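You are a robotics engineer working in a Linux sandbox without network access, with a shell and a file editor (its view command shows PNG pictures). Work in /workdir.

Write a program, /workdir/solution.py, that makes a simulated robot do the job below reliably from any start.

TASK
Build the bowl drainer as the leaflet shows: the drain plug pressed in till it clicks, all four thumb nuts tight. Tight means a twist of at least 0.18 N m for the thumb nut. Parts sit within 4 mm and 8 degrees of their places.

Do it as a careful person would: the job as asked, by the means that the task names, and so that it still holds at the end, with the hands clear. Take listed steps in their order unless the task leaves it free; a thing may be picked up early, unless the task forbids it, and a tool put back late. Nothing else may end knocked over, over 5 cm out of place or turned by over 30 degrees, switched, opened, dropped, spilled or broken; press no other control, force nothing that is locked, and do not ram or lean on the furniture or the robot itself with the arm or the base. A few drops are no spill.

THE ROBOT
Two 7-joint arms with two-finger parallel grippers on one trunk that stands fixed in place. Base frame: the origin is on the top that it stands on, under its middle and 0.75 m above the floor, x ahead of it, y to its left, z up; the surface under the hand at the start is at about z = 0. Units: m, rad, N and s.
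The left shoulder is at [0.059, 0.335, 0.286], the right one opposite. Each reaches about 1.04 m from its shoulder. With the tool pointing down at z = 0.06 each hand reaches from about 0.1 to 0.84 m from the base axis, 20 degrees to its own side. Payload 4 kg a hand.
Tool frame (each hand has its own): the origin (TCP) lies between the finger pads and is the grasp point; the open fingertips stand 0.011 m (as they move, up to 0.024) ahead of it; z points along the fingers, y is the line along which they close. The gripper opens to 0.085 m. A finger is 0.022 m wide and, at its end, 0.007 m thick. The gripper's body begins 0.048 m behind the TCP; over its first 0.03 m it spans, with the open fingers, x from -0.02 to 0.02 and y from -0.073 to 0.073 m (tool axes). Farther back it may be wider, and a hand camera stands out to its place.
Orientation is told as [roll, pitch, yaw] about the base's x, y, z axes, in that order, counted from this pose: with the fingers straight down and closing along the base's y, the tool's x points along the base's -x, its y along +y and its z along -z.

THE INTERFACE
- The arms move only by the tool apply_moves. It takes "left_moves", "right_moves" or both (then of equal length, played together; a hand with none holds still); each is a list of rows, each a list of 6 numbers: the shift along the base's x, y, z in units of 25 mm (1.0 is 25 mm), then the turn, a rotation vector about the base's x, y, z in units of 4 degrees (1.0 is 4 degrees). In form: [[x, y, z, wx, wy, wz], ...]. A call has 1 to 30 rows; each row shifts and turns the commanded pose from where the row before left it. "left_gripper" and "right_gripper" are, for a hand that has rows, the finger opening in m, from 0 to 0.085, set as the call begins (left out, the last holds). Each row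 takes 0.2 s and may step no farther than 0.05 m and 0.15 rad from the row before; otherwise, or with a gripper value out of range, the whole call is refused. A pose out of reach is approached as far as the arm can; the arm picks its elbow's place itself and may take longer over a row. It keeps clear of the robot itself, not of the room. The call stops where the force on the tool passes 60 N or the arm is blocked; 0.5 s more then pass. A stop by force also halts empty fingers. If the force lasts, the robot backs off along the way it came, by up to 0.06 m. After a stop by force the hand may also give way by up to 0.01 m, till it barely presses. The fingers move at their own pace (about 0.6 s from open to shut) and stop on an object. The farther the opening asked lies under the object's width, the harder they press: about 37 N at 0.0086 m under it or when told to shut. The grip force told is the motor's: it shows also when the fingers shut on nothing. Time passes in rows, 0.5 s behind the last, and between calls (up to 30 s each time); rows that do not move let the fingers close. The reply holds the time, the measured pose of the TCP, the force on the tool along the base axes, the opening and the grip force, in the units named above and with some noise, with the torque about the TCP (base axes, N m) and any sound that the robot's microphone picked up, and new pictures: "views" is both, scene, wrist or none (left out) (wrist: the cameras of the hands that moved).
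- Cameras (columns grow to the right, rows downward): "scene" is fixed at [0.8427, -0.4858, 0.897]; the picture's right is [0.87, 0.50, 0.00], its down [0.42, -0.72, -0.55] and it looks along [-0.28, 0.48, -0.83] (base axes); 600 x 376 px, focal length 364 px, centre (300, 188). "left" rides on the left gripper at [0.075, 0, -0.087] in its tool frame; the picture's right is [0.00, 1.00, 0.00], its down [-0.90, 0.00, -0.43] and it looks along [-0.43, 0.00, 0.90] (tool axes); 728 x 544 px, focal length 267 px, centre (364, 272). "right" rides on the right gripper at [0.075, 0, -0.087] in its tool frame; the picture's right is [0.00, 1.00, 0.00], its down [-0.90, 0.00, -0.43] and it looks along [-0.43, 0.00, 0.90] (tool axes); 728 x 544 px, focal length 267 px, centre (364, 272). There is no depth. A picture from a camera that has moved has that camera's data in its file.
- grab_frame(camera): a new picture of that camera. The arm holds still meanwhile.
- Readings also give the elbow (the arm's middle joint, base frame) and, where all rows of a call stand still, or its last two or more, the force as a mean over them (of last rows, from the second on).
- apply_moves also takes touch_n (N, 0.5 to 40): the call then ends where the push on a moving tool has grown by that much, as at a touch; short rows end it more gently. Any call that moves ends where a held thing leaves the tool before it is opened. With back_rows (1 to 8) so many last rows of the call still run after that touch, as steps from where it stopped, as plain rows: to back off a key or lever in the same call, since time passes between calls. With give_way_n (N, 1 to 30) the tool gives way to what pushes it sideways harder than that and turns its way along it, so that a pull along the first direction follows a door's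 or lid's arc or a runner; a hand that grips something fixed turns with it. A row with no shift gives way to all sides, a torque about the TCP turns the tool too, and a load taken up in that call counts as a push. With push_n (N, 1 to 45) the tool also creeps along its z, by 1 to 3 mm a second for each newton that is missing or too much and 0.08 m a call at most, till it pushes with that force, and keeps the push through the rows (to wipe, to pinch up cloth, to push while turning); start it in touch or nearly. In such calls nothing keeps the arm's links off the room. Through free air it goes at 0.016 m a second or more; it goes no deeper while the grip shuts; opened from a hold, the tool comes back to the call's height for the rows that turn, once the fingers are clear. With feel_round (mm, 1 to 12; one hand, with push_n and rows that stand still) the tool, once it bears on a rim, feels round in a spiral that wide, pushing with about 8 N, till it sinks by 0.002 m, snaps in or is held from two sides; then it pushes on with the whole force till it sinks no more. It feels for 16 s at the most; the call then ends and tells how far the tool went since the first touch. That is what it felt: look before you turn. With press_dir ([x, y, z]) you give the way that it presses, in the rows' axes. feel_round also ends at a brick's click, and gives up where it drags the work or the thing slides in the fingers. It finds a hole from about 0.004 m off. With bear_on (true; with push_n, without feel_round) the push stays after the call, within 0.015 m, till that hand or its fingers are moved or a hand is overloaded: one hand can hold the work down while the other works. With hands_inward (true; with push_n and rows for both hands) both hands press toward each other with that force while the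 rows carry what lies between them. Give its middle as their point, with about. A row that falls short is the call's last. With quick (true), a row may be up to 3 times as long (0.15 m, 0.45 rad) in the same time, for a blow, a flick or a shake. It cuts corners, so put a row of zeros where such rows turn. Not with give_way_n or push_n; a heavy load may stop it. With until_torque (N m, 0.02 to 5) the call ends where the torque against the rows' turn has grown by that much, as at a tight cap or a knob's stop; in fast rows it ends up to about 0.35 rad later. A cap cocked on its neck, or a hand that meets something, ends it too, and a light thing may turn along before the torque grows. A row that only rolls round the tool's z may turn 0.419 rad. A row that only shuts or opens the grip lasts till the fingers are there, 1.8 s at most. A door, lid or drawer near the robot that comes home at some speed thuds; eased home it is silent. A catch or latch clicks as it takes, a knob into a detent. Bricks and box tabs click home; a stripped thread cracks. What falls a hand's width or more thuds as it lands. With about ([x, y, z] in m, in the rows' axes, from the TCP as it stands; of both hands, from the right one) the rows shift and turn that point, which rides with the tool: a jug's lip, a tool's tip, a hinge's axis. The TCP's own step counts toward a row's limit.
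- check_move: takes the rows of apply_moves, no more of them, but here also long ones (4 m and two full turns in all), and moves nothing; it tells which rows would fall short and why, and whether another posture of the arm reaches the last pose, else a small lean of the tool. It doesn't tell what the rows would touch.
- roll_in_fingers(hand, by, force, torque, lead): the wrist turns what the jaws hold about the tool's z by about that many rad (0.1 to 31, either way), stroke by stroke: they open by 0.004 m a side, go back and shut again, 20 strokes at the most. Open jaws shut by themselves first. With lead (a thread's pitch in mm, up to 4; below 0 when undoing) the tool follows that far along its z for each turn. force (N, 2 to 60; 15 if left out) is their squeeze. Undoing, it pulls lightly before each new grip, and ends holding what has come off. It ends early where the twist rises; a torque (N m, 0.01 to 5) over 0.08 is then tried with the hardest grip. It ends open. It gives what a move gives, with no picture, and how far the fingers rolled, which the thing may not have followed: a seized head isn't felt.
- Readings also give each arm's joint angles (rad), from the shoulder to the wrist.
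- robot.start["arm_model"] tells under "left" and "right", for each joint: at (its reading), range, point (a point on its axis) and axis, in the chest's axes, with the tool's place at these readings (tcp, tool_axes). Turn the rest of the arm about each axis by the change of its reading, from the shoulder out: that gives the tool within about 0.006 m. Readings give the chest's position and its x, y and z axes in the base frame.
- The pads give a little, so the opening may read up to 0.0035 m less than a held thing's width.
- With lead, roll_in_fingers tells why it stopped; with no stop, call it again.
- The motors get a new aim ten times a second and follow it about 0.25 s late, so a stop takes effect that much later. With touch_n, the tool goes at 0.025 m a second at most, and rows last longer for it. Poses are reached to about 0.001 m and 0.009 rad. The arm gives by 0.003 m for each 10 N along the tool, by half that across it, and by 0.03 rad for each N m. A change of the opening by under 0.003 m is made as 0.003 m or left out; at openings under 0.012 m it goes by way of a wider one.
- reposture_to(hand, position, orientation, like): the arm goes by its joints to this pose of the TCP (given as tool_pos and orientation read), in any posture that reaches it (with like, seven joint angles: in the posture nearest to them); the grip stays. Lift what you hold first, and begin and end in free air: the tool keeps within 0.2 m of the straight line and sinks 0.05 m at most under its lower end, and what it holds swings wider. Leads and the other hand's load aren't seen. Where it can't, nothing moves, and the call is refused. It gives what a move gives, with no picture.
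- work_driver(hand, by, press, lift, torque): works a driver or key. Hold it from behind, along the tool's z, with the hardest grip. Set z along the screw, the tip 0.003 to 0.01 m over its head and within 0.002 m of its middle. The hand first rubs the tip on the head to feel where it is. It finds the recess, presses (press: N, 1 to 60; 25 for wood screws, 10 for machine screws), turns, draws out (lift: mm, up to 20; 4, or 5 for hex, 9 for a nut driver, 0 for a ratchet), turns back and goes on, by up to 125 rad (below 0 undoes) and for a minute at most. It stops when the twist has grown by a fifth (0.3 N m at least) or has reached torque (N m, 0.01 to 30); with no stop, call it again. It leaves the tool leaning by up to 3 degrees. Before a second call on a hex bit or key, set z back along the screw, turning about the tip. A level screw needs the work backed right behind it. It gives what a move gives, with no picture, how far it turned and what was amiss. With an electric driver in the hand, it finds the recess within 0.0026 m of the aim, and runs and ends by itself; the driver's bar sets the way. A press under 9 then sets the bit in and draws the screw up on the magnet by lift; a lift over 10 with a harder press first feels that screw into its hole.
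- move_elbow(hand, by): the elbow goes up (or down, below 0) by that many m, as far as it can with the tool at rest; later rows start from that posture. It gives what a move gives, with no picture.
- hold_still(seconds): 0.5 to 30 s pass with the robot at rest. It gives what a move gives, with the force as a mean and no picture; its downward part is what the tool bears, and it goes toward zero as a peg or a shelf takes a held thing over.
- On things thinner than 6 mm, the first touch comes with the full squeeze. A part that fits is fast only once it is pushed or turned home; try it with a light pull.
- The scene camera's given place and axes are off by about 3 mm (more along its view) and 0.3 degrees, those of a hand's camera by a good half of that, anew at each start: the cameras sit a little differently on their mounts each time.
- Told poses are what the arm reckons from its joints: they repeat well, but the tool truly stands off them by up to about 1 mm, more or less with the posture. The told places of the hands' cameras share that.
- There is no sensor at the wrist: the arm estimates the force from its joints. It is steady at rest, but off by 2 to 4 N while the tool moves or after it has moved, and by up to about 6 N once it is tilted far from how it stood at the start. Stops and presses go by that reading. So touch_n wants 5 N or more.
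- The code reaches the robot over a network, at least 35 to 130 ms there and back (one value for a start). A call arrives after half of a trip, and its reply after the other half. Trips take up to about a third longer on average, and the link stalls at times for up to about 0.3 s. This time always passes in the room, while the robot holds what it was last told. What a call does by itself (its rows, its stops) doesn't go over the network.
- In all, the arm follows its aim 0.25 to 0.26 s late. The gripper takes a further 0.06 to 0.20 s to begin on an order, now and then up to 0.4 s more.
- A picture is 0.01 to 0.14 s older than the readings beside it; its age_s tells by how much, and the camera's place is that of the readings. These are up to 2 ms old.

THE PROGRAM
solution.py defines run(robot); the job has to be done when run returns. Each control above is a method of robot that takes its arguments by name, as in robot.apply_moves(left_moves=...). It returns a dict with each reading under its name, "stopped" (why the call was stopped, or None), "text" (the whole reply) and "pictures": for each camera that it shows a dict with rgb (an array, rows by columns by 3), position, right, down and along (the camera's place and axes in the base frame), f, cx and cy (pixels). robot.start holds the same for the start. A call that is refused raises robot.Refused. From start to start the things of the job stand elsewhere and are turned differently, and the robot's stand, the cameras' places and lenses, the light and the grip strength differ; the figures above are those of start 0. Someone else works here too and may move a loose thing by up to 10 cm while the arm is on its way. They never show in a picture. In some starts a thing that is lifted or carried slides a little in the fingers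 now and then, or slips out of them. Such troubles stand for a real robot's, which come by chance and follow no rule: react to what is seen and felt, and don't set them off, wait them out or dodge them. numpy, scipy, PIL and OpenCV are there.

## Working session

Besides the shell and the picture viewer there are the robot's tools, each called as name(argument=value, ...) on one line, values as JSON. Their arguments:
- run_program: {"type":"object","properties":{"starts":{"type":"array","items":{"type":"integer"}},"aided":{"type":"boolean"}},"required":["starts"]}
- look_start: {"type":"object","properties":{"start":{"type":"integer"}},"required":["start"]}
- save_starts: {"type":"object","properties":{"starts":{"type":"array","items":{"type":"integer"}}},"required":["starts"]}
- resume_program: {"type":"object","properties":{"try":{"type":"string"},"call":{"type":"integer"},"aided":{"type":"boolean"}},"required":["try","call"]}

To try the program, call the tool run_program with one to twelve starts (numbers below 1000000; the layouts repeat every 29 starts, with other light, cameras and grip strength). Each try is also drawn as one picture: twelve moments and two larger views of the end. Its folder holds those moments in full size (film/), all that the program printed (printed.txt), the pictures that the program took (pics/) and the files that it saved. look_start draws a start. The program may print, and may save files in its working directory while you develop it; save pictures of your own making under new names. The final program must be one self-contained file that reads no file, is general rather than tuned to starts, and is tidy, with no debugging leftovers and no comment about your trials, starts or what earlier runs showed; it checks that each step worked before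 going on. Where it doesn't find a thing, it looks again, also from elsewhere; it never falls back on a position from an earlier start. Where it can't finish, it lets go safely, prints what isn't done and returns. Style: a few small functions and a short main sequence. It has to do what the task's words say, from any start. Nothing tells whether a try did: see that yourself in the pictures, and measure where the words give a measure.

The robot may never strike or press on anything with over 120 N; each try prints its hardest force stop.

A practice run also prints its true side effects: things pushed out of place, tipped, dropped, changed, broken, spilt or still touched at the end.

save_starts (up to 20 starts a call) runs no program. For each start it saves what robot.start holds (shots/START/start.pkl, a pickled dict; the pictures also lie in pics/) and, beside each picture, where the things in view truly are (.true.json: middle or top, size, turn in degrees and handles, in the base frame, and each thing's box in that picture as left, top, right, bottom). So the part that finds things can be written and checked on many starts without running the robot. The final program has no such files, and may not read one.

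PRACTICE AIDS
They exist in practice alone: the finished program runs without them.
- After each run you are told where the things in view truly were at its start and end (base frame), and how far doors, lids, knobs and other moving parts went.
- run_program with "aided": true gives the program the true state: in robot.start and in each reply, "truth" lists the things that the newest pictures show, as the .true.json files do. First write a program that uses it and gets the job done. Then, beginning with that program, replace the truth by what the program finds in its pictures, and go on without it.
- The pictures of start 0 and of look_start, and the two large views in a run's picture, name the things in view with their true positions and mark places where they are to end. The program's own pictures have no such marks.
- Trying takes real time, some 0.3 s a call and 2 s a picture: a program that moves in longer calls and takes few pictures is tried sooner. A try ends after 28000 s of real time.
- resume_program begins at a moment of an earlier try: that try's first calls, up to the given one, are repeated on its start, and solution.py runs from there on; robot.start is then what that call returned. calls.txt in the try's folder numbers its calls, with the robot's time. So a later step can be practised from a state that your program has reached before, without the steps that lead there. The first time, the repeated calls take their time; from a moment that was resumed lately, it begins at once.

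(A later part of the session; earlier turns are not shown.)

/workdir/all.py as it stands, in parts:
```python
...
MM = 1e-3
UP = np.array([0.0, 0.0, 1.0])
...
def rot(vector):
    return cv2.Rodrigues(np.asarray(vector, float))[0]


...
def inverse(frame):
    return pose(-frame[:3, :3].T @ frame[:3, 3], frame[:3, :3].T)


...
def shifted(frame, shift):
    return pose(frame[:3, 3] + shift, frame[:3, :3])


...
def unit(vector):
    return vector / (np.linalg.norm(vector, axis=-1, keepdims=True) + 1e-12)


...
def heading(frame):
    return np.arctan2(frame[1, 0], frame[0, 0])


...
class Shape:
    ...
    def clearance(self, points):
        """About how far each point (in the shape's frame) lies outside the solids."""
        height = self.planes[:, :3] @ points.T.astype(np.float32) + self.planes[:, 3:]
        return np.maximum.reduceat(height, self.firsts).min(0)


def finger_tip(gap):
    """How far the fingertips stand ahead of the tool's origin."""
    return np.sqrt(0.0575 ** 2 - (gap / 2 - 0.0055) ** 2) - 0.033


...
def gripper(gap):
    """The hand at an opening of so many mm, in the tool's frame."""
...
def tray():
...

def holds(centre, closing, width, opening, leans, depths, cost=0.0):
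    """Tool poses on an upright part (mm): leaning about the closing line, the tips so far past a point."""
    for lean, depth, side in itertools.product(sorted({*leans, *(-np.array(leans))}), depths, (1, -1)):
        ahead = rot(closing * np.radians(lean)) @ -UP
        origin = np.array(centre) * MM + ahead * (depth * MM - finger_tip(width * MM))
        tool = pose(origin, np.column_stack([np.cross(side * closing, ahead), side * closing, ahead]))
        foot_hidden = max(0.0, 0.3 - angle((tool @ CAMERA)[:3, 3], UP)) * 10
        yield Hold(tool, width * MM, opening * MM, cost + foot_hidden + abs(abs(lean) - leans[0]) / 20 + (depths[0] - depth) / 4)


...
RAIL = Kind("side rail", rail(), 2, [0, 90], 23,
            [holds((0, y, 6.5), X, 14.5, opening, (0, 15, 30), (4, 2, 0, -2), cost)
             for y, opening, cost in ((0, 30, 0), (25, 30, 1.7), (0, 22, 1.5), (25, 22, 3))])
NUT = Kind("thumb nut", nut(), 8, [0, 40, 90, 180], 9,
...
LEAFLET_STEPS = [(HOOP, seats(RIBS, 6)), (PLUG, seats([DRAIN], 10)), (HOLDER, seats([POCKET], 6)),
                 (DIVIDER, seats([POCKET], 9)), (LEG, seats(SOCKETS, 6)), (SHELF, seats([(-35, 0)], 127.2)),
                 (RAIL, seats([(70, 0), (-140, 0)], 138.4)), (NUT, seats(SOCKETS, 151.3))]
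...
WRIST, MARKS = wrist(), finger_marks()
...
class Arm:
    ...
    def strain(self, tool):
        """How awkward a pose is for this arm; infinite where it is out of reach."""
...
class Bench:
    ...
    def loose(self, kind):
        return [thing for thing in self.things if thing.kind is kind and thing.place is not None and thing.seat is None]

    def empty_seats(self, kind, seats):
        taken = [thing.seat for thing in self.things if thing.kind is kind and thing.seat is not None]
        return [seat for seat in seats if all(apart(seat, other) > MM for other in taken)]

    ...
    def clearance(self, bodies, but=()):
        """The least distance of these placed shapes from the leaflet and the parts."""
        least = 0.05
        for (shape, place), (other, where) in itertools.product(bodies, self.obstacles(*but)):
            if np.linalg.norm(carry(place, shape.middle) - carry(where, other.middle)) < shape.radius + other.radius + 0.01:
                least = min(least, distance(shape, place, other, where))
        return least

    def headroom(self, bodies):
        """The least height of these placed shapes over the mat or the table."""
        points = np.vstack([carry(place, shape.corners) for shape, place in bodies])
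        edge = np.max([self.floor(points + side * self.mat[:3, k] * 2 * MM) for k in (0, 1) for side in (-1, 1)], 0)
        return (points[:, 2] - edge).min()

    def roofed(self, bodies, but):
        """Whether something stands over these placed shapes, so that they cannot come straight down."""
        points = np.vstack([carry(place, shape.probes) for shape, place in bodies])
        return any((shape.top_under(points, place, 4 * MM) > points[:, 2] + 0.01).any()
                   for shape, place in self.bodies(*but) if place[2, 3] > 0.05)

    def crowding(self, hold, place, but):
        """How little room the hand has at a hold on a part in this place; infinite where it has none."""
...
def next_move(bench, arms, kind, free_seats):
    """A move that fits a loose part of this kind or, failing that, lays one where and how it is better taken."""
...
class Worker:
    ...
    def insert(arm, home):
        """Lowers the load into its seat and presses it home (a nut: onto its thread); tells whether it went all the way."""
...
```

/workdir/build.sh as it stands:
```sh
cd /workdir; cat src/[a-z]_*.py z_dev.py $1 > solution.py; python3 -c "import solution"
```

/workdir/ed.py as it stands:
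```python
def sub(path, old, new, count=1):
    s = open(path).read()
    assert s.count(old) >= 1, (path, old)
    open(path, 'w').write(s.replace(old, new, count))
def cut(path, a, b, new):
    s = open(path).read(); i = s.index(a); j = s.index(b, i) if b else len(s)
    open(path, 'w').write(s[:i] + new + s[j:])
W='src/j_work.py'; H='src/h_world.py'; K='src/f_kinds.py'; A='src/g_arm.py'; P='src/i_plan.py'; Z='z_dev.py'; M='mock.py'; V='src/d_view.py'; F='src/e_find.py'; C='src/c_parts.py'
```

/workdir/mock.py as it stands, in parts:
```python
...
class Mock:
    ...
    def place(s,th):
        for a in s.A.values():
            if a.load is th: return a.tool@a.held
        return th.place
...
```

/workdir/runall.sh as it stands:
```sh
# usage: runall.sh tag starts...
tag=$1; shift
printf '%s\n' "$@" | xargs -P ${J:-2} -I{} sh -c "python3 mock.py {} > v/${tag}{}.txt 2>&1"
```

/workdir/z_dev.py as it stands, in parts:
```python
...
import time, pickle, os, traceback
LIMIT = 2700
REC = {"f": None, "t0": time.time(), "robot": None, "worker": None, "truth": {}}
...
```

```bash
cd /workdir; cat > t13.py <<'EOF'
from mock import *
for st in range(29):
    m=Mock(st);B=m.B
    out=[]
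    for kind,seats in LEAFLET_STEPS:
        for seat in seats:
            G=B.tray.place@seat
            best=[]
            for a in m.A.values():
                c=[max(a.strain(G@tw@h.tool),a.strain(shifted(G@tw@h.tool,UP*(kind.entry+.03))))+h.cost for h in kind.holds for tw in kind.twins]
                best.append(min(c))
            if min(best)>2: out.append('%s %s %s'%(kind.name,np.round(G[:2,3],2).tolist(),np.round(best,1)))
    print(st,np.round(B.tray.place[:2,3],3).tolist(),round(np.degrees(heading(B.tray.place))),out)
EOF
python3 t13.py 2>&1 | cut -c1-600; sed -n 318,336p v/s14.txt | cut -c1-200
```

```text
0 [0.462, 0.0] 90 []
1 [0.462, 0.0] 90 []
2 [0.462, -0.05] 90 []
3 [0.539, -0.168] 135 []
4 [0.468, -0.098] 135 []
5 [0.462, -0.05] 90 []
6 [0.462, 0.0] 90 []
7 [0.462, 0.0] 90 []
8 [0.539, -0.168] 135 []
9 [0.415, 0.049] 91 []
10 [0.462, 0.0] 90 []
11 [0.412, 0.05] 90 []
12 [0.539, -0.168] 135 []
13 [0.412, -0.05] 90 []
14 [0.539, -0.168] 135 []
15 [0.539, -0.168] 135 []
16 [0.539, -0.168] 135 []
17 [0.539, -0.168] 135 []
18 [0.462, 0.0] 90 []
19 [0.412, 0.0] 90 []
20 [0.464, -0.058] 90 []
21 [0.412, 0.05] 90 []
22 [0.462, 0.0] 90 []
23 [0.468, -0.098] 135 []
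24 [0.468, -0.098] 135 []
25 [0.539, -0.168] 135 []
26 [0.414, -0.005] 90 []
27 [0.473, -0.098] 135 []
28 [0.539, -0.168] 135 []
#165 t216.6 [0.1+0.1s] apply {'right_moves': 20}   
#166 t217.8 [0.0+0.3s] apply {'right_moves': 3, 'views': 'wrist'}   
   load q0.54 d[-0.2 -0.   0.4] r[ 0.  -0.1 -0. ] err [-0.2 -0.2 -0.3] tilt 0/0
   load q0.55 d[ 0.5 -0.  -0.9] r[ 0.   0.8 -0. ] err [0.2 0.2 1. ] tilt 1/0
   tray drip tray q0.68 d[-0.2  0.1 -0.2] r[-0.  0. -0.] err [-0.2  0.3  0.4] tilt 0/0
#167 t218.8 [0.2+0.0s] apply {'right_moves': 2}   
#168 t221.6 [0.0+0.1s] apply {'right_moves': 11, 'touch_n': 7} touch  
   lowered d[ 0. -0. -0.] r[-0.  0. -0.] F [0 0 0] M [0 0 0] gap 14.3 j7 0.33
#169 t212.4 [0.0+0.0s] apply {'right_moves': 5, 'push_n': 15}   
   pressed d[ 0.  -0.  -0.5] r[-0.  0. -0.] F [0 0 0] M [0 0 0] gap 14.3 j7 0.33
#170 t213.9 [0.0+0.3s] apply {'right_moves': 2, 'right_gripper': 0.0253, 'views': 'wrist'}   
#171 t215.3 [0.0+0.3s] apply {'right_moves': 4, 'views': 'wrist'}   
   tray drip tray q0.69 d[ 0.2 -0.1 -0.1] r[0.1 0.1 0. ] err [0.1 0.2 0.3] tilt 0/0
   inspect side rail q0.52 d[0.3 0.  0.3] r[ 0.3 -0.2 -0. ] err [0.1 0.1 0.5] tilt 0/0
===== side rail real 98 call 171
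Once more, as no way to take the side rail to its place.
===== side rail real 108 call 171
#172 t217.4 [10.7+0.0s] apply {'right_moves': 5, 'right_gripper': 0.085}   
#173 t218.6 [0.0+0.3s] apply {'right_moves': 3, 'views': 'wrist'}   
```

```bash
cd /workdir; cat > t13.py <<'EOF'
from mock import *
st=14
m=Mock(st);B=m.B
rails=[t for t in B.things if t.kind is RAIL]
for kind,seats in LEAFLET_STEPS[:6]:
    for seat in seats:
        t=B.loose(kind)[0];t.seat=seat;t.place=B.tray.place@seat
rails[1].seat=LEAFLET_STEPS[6][1][0];rails[1].place=B.tray.place@rails[1].seat
t=rails[0]
print(np.round(inverse(B.tray.place)@t.place,3))
a=m.A['right']
for h in RAIL.holds[::5]:
    for tw in RAIL.twins:
        place=t.place@tw;tool=place@h.tool
        ahead = tool[:3, 2] * (finger_tip(h.width) - finger_tip(h.opening))
        hand = [(gripper(round(h.opening / MM)), shifted(tool, ahead)), (WRIST, tool)]
        print('%.1f'%h.cost,round(a.strain(tool),1),round(B.crowding(h,place,[t]),1),'head %.1f'%(B.headroom(hand)/MM),'clear %.1f'%(B.clearance(hand,[t])/MM),B.roofed(hand,[t]))
seats=B.empty_seats(RAIL,LEAFLET_STEPS[6][1])
for h in RAIL.holds[::5]:
    for tw in RAIL.twins:
        place=B.tray.place@seats[0]@tw;tool=place@h.tool
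        h=h._replace(opening=min(h.opening, h.width + 10 * MM))
        ahead = tool[:3, 2] * (finger_tip(h.width) - finger_tip(h.opening))
        hand = [(gripper(round(h.opening / MM)), shifted(tool, ahead)), (WRIST, tool)]
        print('put %.1f'%h.cost,round(a.strain(tool),1),round(B.crowding(h,place,[t]),1),'head %.1f'%(B.headroom(hand)/MM),'clear %.1f'%(B.clearance(hand,[t])/MM),B.roofed(hand,[t]))
EOF
python3 t13.py 2>&1 | cut -c1-600; grep -n "mat \|leaflet" v/s14.txt | head
```

```text
[[ 0.1  1.   0.   0. ]
 [-1.   0.1  0.  -0.1]
 [ 0.   0.   1.   0. ]
 [ 0.   0.   0.   1. ]]
1.5 0.1 inf head -2.5 clear -5.6 True
1.5 1.3 inf head -2.5 clear -9.1 True
4.9 0.1 inf head 1.0 clear -5.5 True
4.9 1.4 inf head 1.0 clear -7.9 True
1.2 0.1 inf head 1.7 clear -14.3 True
1.2 0.0 inf head 1.7 clear -6.7 True
2.2 0.1 inf head 5.6 clear -13.1 True
2.2 0.1 inf head 5.6 clear -5.6 True
3.2 0.1 inf head -2.5 clear -1.0 True
3.2 3.0 inf head -2.5 clear -8.4 True
6.1 0.1 inf head 1.0 clear -0.5 True
6.1 3.1 inf head 1.0 clear -7.5 True
3.0 0.1 inf head 1.7 clear -5.7 True
3.0 0.0 inf head 1.7 clear -4.9 True
5.6 0.1 inf head 5.6 clear -5.5 True
5.6 0.1 inf head 5.6 clear -3.8 True
2.7 0.1 inf head 6.5 clear -11.7 True
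2.7 0.1 inf head 6.5 clear -4.8 True
2.5 0.0 inf head -0.2 clear -8.1 True
2.5 0.1 inf head -0.2 clear -10.9 True
4.0 0.1 inf head 5.6 clear -6.4 True
4.0 0.1 inf head 5.6 clear -9.5 True
3.7 0.2 inf head -0.7 clear -9.9 True
3.7 0.1 inf head -0.7 clear -11.1 True
3.0 0.1 inf head -2.5 clear -5.7 True
3.0 1.3 inf head -2.5 clear -9.1 True
6.4 0.1 inf head 1.0 clear -5.8 True
6.4 1.4 inf head 1.0 clear -7.9 True
2.8 0.1 inf head 1.7 clear -14.3 True
2.8 0.0 inf head 1.7 clear -6.7 True
3.8 0.1 inf head 5.6 clear -13.1 True
3.8 0.1 inf head 5.6 clear -5.6 True
4.5 0.1 inf head -2.5 clear 1.4 True
4.5 3.0 inf head -2.5 clear -8.4 True
7.4 0.1 inf head 1.0 clear 2.0 True
7.4 3.1 inf head 1.0 clear -7.5 True
4.2 0.1 inf head 1.7 clear -5.8 True
4.2 0.0 inf head 1.7 clear -4.9 True
6.9 0.1 inf head 5.6 clear -6.0 True
6.9 0.1 inf head 5.6 clear -3.8 True
4.0 0.1 inf head 6.5 clear -11.7 True
4.0 0.1 inf head 6.5 clear -4.8 True
3.8 0.0 inf head -0.2 clear -8.1 True
3.8 0.1 inf head -0.2 clear -10.9 True
5.2 0.1 inf head 5.6 clear -6.4 True
5.2 0.1 inf head 5.6 clear -9.5 True
5.0 0.2 inf head -0.7 clear -9.9 True
5.0 0.1 inf head -0.7 clear -11.1 True
put 1.5 0.1 1.4 head 135.9 clear 1.3 False
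put 1.5 inf 1.4 head 135.9 clear 1.3 False
put 4.9 0.1 0.0 head 139.4 clear 3.9 False
put 4.9 inf 0.0 head 139.4 clear 3.9 False
put 1.2 0.1 0.0 head 140.1 clear 4.6 False
put 1.2 0.5 0.0 head 140.1 clear 4.6 False
put 2.2 0.0 0.0 head 144.0 clear 8.1 False
put 2.2 0.7 0.0 head 144.0 clear 8.5 False
put 3.2 0.1 1.4 head 135.9 clear 1.3 False
put 3.2 inf 1.4 head 135.9 clear 1.3 False
put 6.1 0.1 0.0 head 139.4 clear 3.9 False
put 6.1 inf 0.0 head 139.4 clear 3.9 False
put 3.0 0.1 0.0 head 140.1 clear 4.6 False
put 3.0 1.2 0.0 head 140.1 clear 4.6 False
put 5.6 0.0 0.0 head 144.0 clear 8.4 False
put 5.6 1.4 0.0 head 144.0 clear 8.4 False
put 2.7 0.1 0.0 head 144.9 clear 9.4 False
put 2.7 0.0 0.0 head 144.9 clear 9.4 False
put 2.5 0.0 0.3 head 138.2 clear 2.7 False
put 2.5 0.1 0.3 head 138.2 clear 2.7 False
put 4.0 0.1 0.0 head 144.0 clear 8.5 False
put 4.0 0.0 0.0 head 144.0 clear 8.5 False
put 3.7 inf 0.6 head 137.6 clear 2.2 False
put 3.7 0.1 0.6 head 137.6 clear 2.2 False
put 3.0 0.1 2.5 head 135.9 clear 0.5 False
put 3.0 inf 2.5 head 135.9 clear 0.5 False
put 6.4 0.1 0.0 head 139.4 clear 3.9 False
put 6.4 inf 0.0 head 139.4 clear 3.9 False
put 2.8 0.1 0.0 head 140.1 clear 4.7 False
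put 2.8 0.5 0.0 head 140.1 clear 4.7 False
put 3.8 0.0 0.0 head 144.0 clear 8.1 False
put 3.8 0.7 0.0 head 144.0 clear 8.5 False
put 4.5 0.1 2.5 head 135.9 clear 0.5 False
put 4.5 inf 2.5 head 135.9 clear 0.5 False
put 7.4 0.1 0.0 head 139.4 clear 3.9 False
put 7.4 inf 0.0 head 139.4 clear 3.9 False
put 4.2 0.1 0.0 head 140.1 clear 4.7 False
put 4.2 1.2 0.0 head 140.1 clear 4.7 False
put 6.9 0.0 0.0 head 144.0 clear 8.4 False
put 6.9 1.4 0.0 head 144.0 clear 8.4 False
put 4.0 0.1 0.0 head 144.9 clear 9.4 False
put 4.0 0.0 0.0 head 144.9 clear 9.4 False
put 3.8 0.0 0.3 head 138.2 clear 2.7 False
put 3.8 0.1 0.3 head 138.2 clear 2.7 False
put 5.2 0.1 0.0 head 144.0 clear 8.5 False
put 5.2 0.0 0.0 head 144.0 clear 8.5 False
put 5.0 inf 0.6 head 137.7 clear 2.2 False
put 5.0 0.1 0.6 head 137.7 clear 2.2 False
29:   leaflet [-79.  219.5] -9.0
30:   mat [ 581.4 -125.6    0. ] 135.0
```

```bash
cd /workdir; cat > /tmp/e.py <<'EOF'
from ed import *
sub(K,'''def holds(centre, closing, width, opening, leans, depths, cost=0.0):
    """Tool poses on an upright part (mm): leaning about the closing line, the tips so far past a point."""
    for lean, depth, side in itertools.product(sorted({*leans, *(-np.array(leans))}), depths, (1, -1)):''',
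'''def holds(centre, closing, width, opening, leans, depths, cost=0.0):
    """Tool poses on an upright part (mm): leaning about the closing line, the tips so far past a point."""
    for lean, depth, side in itertools.product(sorted({*leans, *(-np.array(leans))}), depths, (1, -1)):''')
sub(K,'''        ahead = rot(closing * np.radians(lean)) @ -UP
''','''        ahead = rot(closing * np.radians(lean)) @ unit(closing * closing[2] - UP)
''')
sub(K,'''((0, 30, 0), (25, 30, 1.7), (0, 22, 1.5), (25, 22, 3))])''','''((0, 30, 0), (25, 30, 1.7), (0, 22, 1.5), (25, 22, 3))],
            [holds((0, y, 6.5), rot(Y * cant) @ X, 16.5, 25, (0, 20), (3, 1, -1, -2), 1 + 5 * cant) for y in (0, -30, 30) for cant in (0.2, 0.36)])''')
EOF
python3 - <<'EOF'
import sys; sys.path.insert(0,'/workdir')
exec(open('/tmp/e.py').read())
EOF
sh build.sh; cat >> t13.py <<'EOF'
import time
for a in m.A.values(): a.shunned=[]
t0=time.time();mv=next_move(B,list(m.A.values()),RAIL,seats);print(time.time()-t0,np.round(mv.hold.tool,3).tolist(),mv.hold[1:])
m=Mock(7);B=m.B
rails=[t for t in B.things if t.kind is RAIL]
for kind,seats in LEAFLET_STEPS[:6]:
    for seat in seats:
        t=B.loose(kind)[0];t.seat=seat;t.place=B.tray.place@seat
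rails[0].seat=LEAFLET_STEPS[6][1][0];rails[0].place=B.tray.place@rails[0].seat
seats=B.empty_seats(RAIL,LEAFLET_STEPS[6][1])
t0=time.time();mv=next_move(B,list(m.A.values()),RAIL,seats);print(time.time()-t0,np.round(mv.hold.tool,3).tolist(),mv.hold[1:])
EOF
python3 t13.py | tail -4
```

```text
   plan side rail 7.59 right relay
16.614921808242798 [[0.0, -0.98, -0.199, 0.005], [-1.0, -0.0, 0.0, 0.03], [-0.0, 0.199, -0.98, 0.031], [0.0, 0.0, 0.0, 1.0]] (0.0165, 0.025, 3.0)
   plan side rail 7.72 left relay
8.90997862815857 [[0.0, 0.98, -0.199, 0.005], [1.0, 0.0, 0.0, -0.03], [0.0, -0.199, -0.98, 0.029], [0.0, 0.0, 0.0, 1.0]] (0.0165, 0.025, 2.5)
```

```bash
cd /workdir; sed -i 's/^LIMIT = 2700/LIMIT = 3400/' z_dev.py; sh build.sh; cp -r src src_008; (nohup sh -c 'sh runall.sh a 7 14 26 20 3 0 2 4 5 8 9 10 11 12 13 15 16 17 18 19 21 22 23 24 25 27 28' > /dev/null 2>&1 &)
```

```text
(no output)
```

run_program(starts=[14,7], aided=true)

```text
start 14: the program ran to its end; ended at 1077 s after 299 calls; force stops 0; side effects: none; picture: runs/008_start14/film.png
truly, at the start (base frame, m): drip tray middle [0.539, -0.168, 0.021], turned 135.0 degrees; wire hoop middle [0.362, -0.055, 0.04], turned 131.0 degrees; wire hoop middle [0.327, -0.02, 0.04], turned 135.0 degrees; wire hoop middle [0.291, 0.016, 0.04], turned 139.0 degrees; rack leg middle [0.852, -0.326, 0.013], turned -40.0 degrees; rack leg middle [0.887, -0.291, 0.013], turned -40.0 degrees; rack leg middle [0.723, -0.165, 0.013], turned -40.0 degrees; rack leg middle [0.757, -0.132, 0.013], turned -40.0 degrees; wire shelf middle [0.782, -0.438, 0.012], turned -38.0 degrees; side rail middle [0.595, -0.057, 0.013], turned 48.0 degrees; side rail middle [0.506, 0.161, 0.013], turned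 -123.0 degrees; spoon holder middle [0.422, 0.04, 0.041], turned 141.0 degrees; cross divider middle [0.37, 0.086, 0.048], turned -130.0 degrees; drain plug middle [0.387, 0.187, 0.017], turned -79.0 degrees; thumb nut middle [0.325, 0.237, 0.014], turned 57.0 degrees; thumb nut middle [0.556, 0.054, 0.014], turned 146.0 degrees
truly, at the end (base frame, m): drip tray middle [0.541, -0.165, 0.021], turned 134.0 degrees; wire hoop middle [0.602, -0.227, 0.046], turned 135.0 degrees; wire hoop middle [0.529, -0.153, 0.046], turned 135.0 degrees; wire hoop middle [0.565, -0.19, 0.046], turned 135.0 degrees; rack leg middle [0.538, -0.07, 0.089], turned -48.0 degrees; rack leg middle [0.594, -0.31, 0.089], turned -48.0 degrees; rack leg middle [0.685, -0.22, 0.089], turned 44.0 degrees; rack leg middle [0.446, -0.16, 0.089], turned 133.0 degrees; wire shelf middle [0.566, -0.189, 0.138], turned -45.0 degrees; side rail middle [0.64, -0.264, 0.151], turned 135.0 degrees; side rail middle [0.492, -0.115, 0.15], turned -45.0 degrees; spoon holder middle [0.43, -0.102, 0.047], turned 134.0 degrees; cross divider middle [0.431, -0.102, 0.058], turned 134.0 degrees; drain plug middle [0.487, -0.046, 0.027], turned -90.0 degrees; thumb nut middle [0.329, 0.284, 0.008], turned -58.0 degrees; thumb nut middle [0.446, -0.16, 0.165], turned 76.0 degrees
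0.0184}   @ p[595, -309, 213] q[0.23, 0.61, 0.34, 1.34, -0.2, 1.22, 0.5] sw-11 lee174
#290 t992.2 [0.0+6.8s] apply {'right_moves': 3, 'views': 'wrist'}   @ p[593, -310, 214] q[0.22, 0.61, 0.33, 1.33, -0.2, 1.23, 0.5] sw-11 lee174
   load q0.77 d[-0.2 -0.   0. ] r[0.1 0.2 0.1] err [ 146.3 -150.3   27.4] tilt 0/0
   load q0.78 d[-0.1 -0.   0.2] r[0.2 1.2 0.2] err [ 146.2 -150.3   27.2] tilt 1/0
   tray drip tray q0.66 d[ 0.7 -0.7 -0.3] r[-0.  0.  0.] err [ 2.  -0.9  0.2] tilt 0/0
#291 t993.4 [0.2+3.3s] apply {'right_moves': 2}   @ p[595, -310, 201] q[0.22, 0.63, 0.33, 1.34, -0.2, 1.21, 0.5] sw-11 lee173
#292 t995.7 [0.0+9.6s] apply {'right_moves': 7, 'touch_n': 7} stopped in row 7 (right hand): the force on the tool changed by as much as was asked  @ p[596, -310, 192] q[0.22, 0.64, 0.33, 1.35, -0.2, 1.18, 0.51] sw-11 lee172
   lowered d[ 0.9 -0.   5.1] r[-0.1  0.2  0.3] F [-2.5  0.7  0.5] M [-160. -140.  -90.] gap 24.7 j7 0.51
#293 t997.2 [0.0+7.4s] apply {'right_moves': 5, 'push_n': 6}   @ p[596, -310, 192] q[0.22, 0.64, 0.33, 1.36, -0.2, 1.18, 0.51] sw-11 lee172
   pressed d[0.6 0.3 5. ] r[-0.2 -0.1  0.4] F [-2.4  0.2  6.2] M [-170. -100. -110.] gap 24.7 j7 0.51
#294 t1003.0 [0.0+35.3s] apply {'right_moves': 26}   @ p[596, -310, 192] q[0.59, 0.83, 1.11, 1.38, -0.74, 1.38, -2.4] sw-45 lee172
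   stroke d[ 0.1 -0.2 -1. ] r[ 0.5 -0.2  0. ] F [-2.4  0.7  7.3] M [ 110.   40. -160.] gap 24.7 j7 -2.40
#295 t1004.4 [0.0+5.5s] apply {'right_moves': 1, 'right_gripper': 0.0357}   @ p[596, -310, 192] q[0.59, 0.83, 1.11, 1.38, -0.74, 1.38, -2.4] sw-45 lee172
#296 t1009.9 [0.0+10.0s] apply {'right_moves': 15, 'right_gripper': 0.0357}   @ p[595, -311, 190] q[-0.52, 0.96, -1.24, 1.33, 0.9, 1.45, 1.62] sw56 lee172
#297 t1011.7 [0.0+8.5s] apply {'right_moves': 13, 'right_gripper': 0.0217, 'until_torque': 0.15} stopped in row 5 (right hand): the torque grew by the amount asked  @ p[594, -310, 190] q[-0.41, 0.8, -0.89, 1.33, 0.61, 1.29, 1.28] sw37 lee172
   stroke d[-1.2  0.3 -3.1] r[0.2 0.2 0. ] F [-2.   1.4  1.5] M [-210. -120. -120.] gap 24.7 j7 1.28
#298 t1014.4 [0.0+5.4s] apply {'right_moves': 6, 'right_gripper': 0.0357}   @ p[597, -311, 188] q[-0.55, 1.1, -1.48, 1.32, 1.09, 1.6, 2.53] sw71 lee172
#299 t1077.1 [0.0+239.6s] roll_ {'hand': 'right', 'by': 16, 'force': 20, 'torque': 0.26, 'lead': 1.0}  fingers rolled: 16.005 | strokes: 6 @ p[594, -310, 186] q[-0.03, 0.64, -0.13, 1.37, 0.1, 1.14, -0.26] sw5 lee172
DEV: out of time
END real 3482 in calls 3302 calls 299 pics 80

start 7: the program ran to its end; ended at 1114 s after 307 calls; force stops 0; side effects: none; picture: runs/008_start7/film.png
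truly, at the start (base frame, m): drip tray middle [0.462, 0.0, 0.021], turned 90.0 degrees; wire hoop middle [0.417, 0.205, 0.04], turned 86.0 degrees; wire hoop middle [0.417, 0.255, 0.04], turned 90.0 degrees; wire hoop middle [0.417, 0.305, 0.04], turned 94.0 degrees; rack leg middle [0.572, -0.333, 0.013], turned -85.0 degrees; rack leg middle [0.622, -0.333, 0.013], turned -85.0 degrees; rack leg middle [0.594, -0.128, 0.013], turned -85.0 degrees; rack leg middle [0.642, -0.128, 0.013], turned -85.0 degrees; wire shelf middle [0.452, -0.31, 0.012], turned 92.0 degrees; side rail middle [0.612, 0.058, 0.013], turned -25.0 degrees; side rail middle [0.685, 0.123, 0.012], turned 171.0 degrees; spoon holder middle [0.527, 0.23, 0.041], turned 96.0 degrees; cross divider middle [0.527, 0.315, 0.048], turned 81.0 degrees; drain plug middle [0.677, 0.281, 0.017], turned -67.0 degrees; thumb nut middle [0.673, 0.446, 0.011], turned 106.0 degrees; thumb nut middle [0.594, 0.327, 0.014], turned -158.0 degrees
truly, at the end (base frame, m): drip tray middle [0.464, -0.001, 0.021], turned 90.0 degrees; wire hoop middle [0.463, -0.088, 0.046], turned 90.0 degrees; wire hoop middle [0.464, -0.036, 0.046], turned 90.0 degrees; wire hoop middle [0.464, 0.016, 0.046], turned 90.0 degrees; rack leg middle [0.527, -0.142, 0.089], turned 90.0 degrees; rack leg middle [0.399, -0.141, 0.089], turned 87.0 degrees; rack leg middle [0.528, 0.069, 0.089], turned -93.0 degrees; rack leg middle [0.4, 0.069, 0.089], turned -93.0 degrees; wire shelf middle [0.463, -0.037, 0.138], turned 90.0 degrees; side rail middle [0.464, 0.068, 0.15], turned 90.0 degrees; side rail middle [0.462, -0.141, 0.151], turned -90.0 degrees; spoon holder middle [0.429, 0.122, 0.047], turned 90.0 degrees; cross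 divider middle [0.429, 0.121, 0.058], turned 0.0 degrees; drain plug middle [0.509, 0.122, 0.027], turned -88.0 degrees; thumb nut middle [0.398, -0.141, 0.168], turned 128.0 degrees; thumb nut middle [0.4, 0.069, 0.165], turned 124.0 degrees
'left_moves': 17}   @ p[400, -141, 213] q[0.94, 0.72, -0.02, 1.11, 0.02, 1.32, 0.22] sw-2 lee145
#298 t1026.7 [0.0+13.6s] apply {'left_moves': 3, 'views': 'wrist'}   @ p[399, -142, 214] q[0.93, 0.72, -0.02, 1.11, 0.01, 1.31, 0.23] sw-2 lee145
   load q0.71 d[-0.2  0.   0. ] r[-0.   0.2  0.1] err [ 0.1  0.6 -0.5] tilt 1/1
   load q0.74 d[ 0.1 -0.1  0.1] r[-0.1  2.2  0.4] err [ 0.1  0.6 -0.6] tilt 2/1
   tray drip tray q0.72 d[ 0.1  0.3 -0.3] r[-0.1  0.  -0.1] err [-0.8 -0.3 -0.5] tilt 0/0
#299 t1027.9 [0.2+2.6s] apply {'left_moves': 2}   @ p[399, -142, 200] q[0.93, 0.73, -0.02, 1.13, 0.01, 1.28, 0.22] sw-2 lee144
#300 t1030.0 [0.0+7.5s] apply {'left_moves': 7, 'touch_n': 7} stopped in row 7 (left hand): the force on the tool changed by as much as was asked  @ p[399, -142, 192] q[0.94, 0.73, -0.02, 1.16, 0.02, 1.25, 0.22] sw-2 lee144
   lowered d[ 0.1 -0.2  5.1] r[ 0.  -0.3  0.1] F [ 0.1 -0.5  1. ] M [-160.  -80.   60.] gap 24.8 j7 0.22
#301 t1031.6 [0.0+6.3s] apply {'left_moves': 5, 'push_n': 6}   @ p[400, -142, 191] q[0.94, 0.73, -0.02, 1.16, 0.02, 1.25, 0.22] sw-2 lee144
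   pressed d[ 0.2 -0.6  5. ] r[ 0.1 -0.4  0.1] F [-1.1  0.1  6.6] M [ -10. -150.   40.] gap 24.8 j7 0.22
#302 t1036.2 [0.0+22.2s] apply {'left_moves': 20}   @ p[398, -142, 191] q[0.65, 0.83, -0.65, 1.13, 0.47, 1.33, 2.51] sw-30 lee143
   stroke d[-0.2  0.2 -1.1] r[0.1 0.3 0. ] F [-0.2 -1.1  5.1] M [220. -10.  20.] gap 24.8 j7 2.51
#303 t1037.7 [0.0+4.4s] apply {'left_moves': 1, 'left_gripper': 0.0358}   @ p[398, -142, 191] q[0.65, 0.83, -0.65, 1.13, 0.47, 1.33, 2.51] sw-30 lee143
#304 t1043.4 [0.0+9.0s] apply {'left_moves': 15, 'left_gripper': 0.0358}   @ p[399, -142, 188] q[1.48, 1.03, 1.36, 1.19, -0.99, 1.58, -1.89] sw64 lee143
#305 t1047.7 [0.0+24.5s] apply {'left_moves': 14, 'left_gripper': 0.0218, 'until_torque': 0.15} stopped in row 9 (left hand): the torque grew by the amount asked  @ p[399, -142, 189] q[0.81, 0.75, -0.27, 1.16, 0.2, 1.25, -0.16] sw-12 lee144
   stroke d[ 0.7  0.6 -3.5] r[-0.3 -0.5  0. ] F [ 0.2 -1.2  0.6] M [130.   0.   0.] gap 25.2 j7 -0.16
#306 t1051.0 [0.0+7.3s] apply {'left_moves': 9, 'left_gripper': 0.0358}   @ p[398, -142, 187] q[1.43, 0.92, 1.11, 1.19, -0.8, 1.46, -2.16] sw49 lee143
#307 t1113.7 [0.0+246.3s] roll_ {'hand': 'left', 'by': 16, 'force': 20, 'torque': 0.26, 'lead': 1.0}  fingers rolled: 16.005 | strokes: 6 @ p[399, -141, 185] q[0.83, 0.76, -0.24, 1.16, 0.16, 1.25, 0.65] sw-11 lee143
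DEV: out of time
END real 3431 in calls 3295 calls 307 pics 78
```

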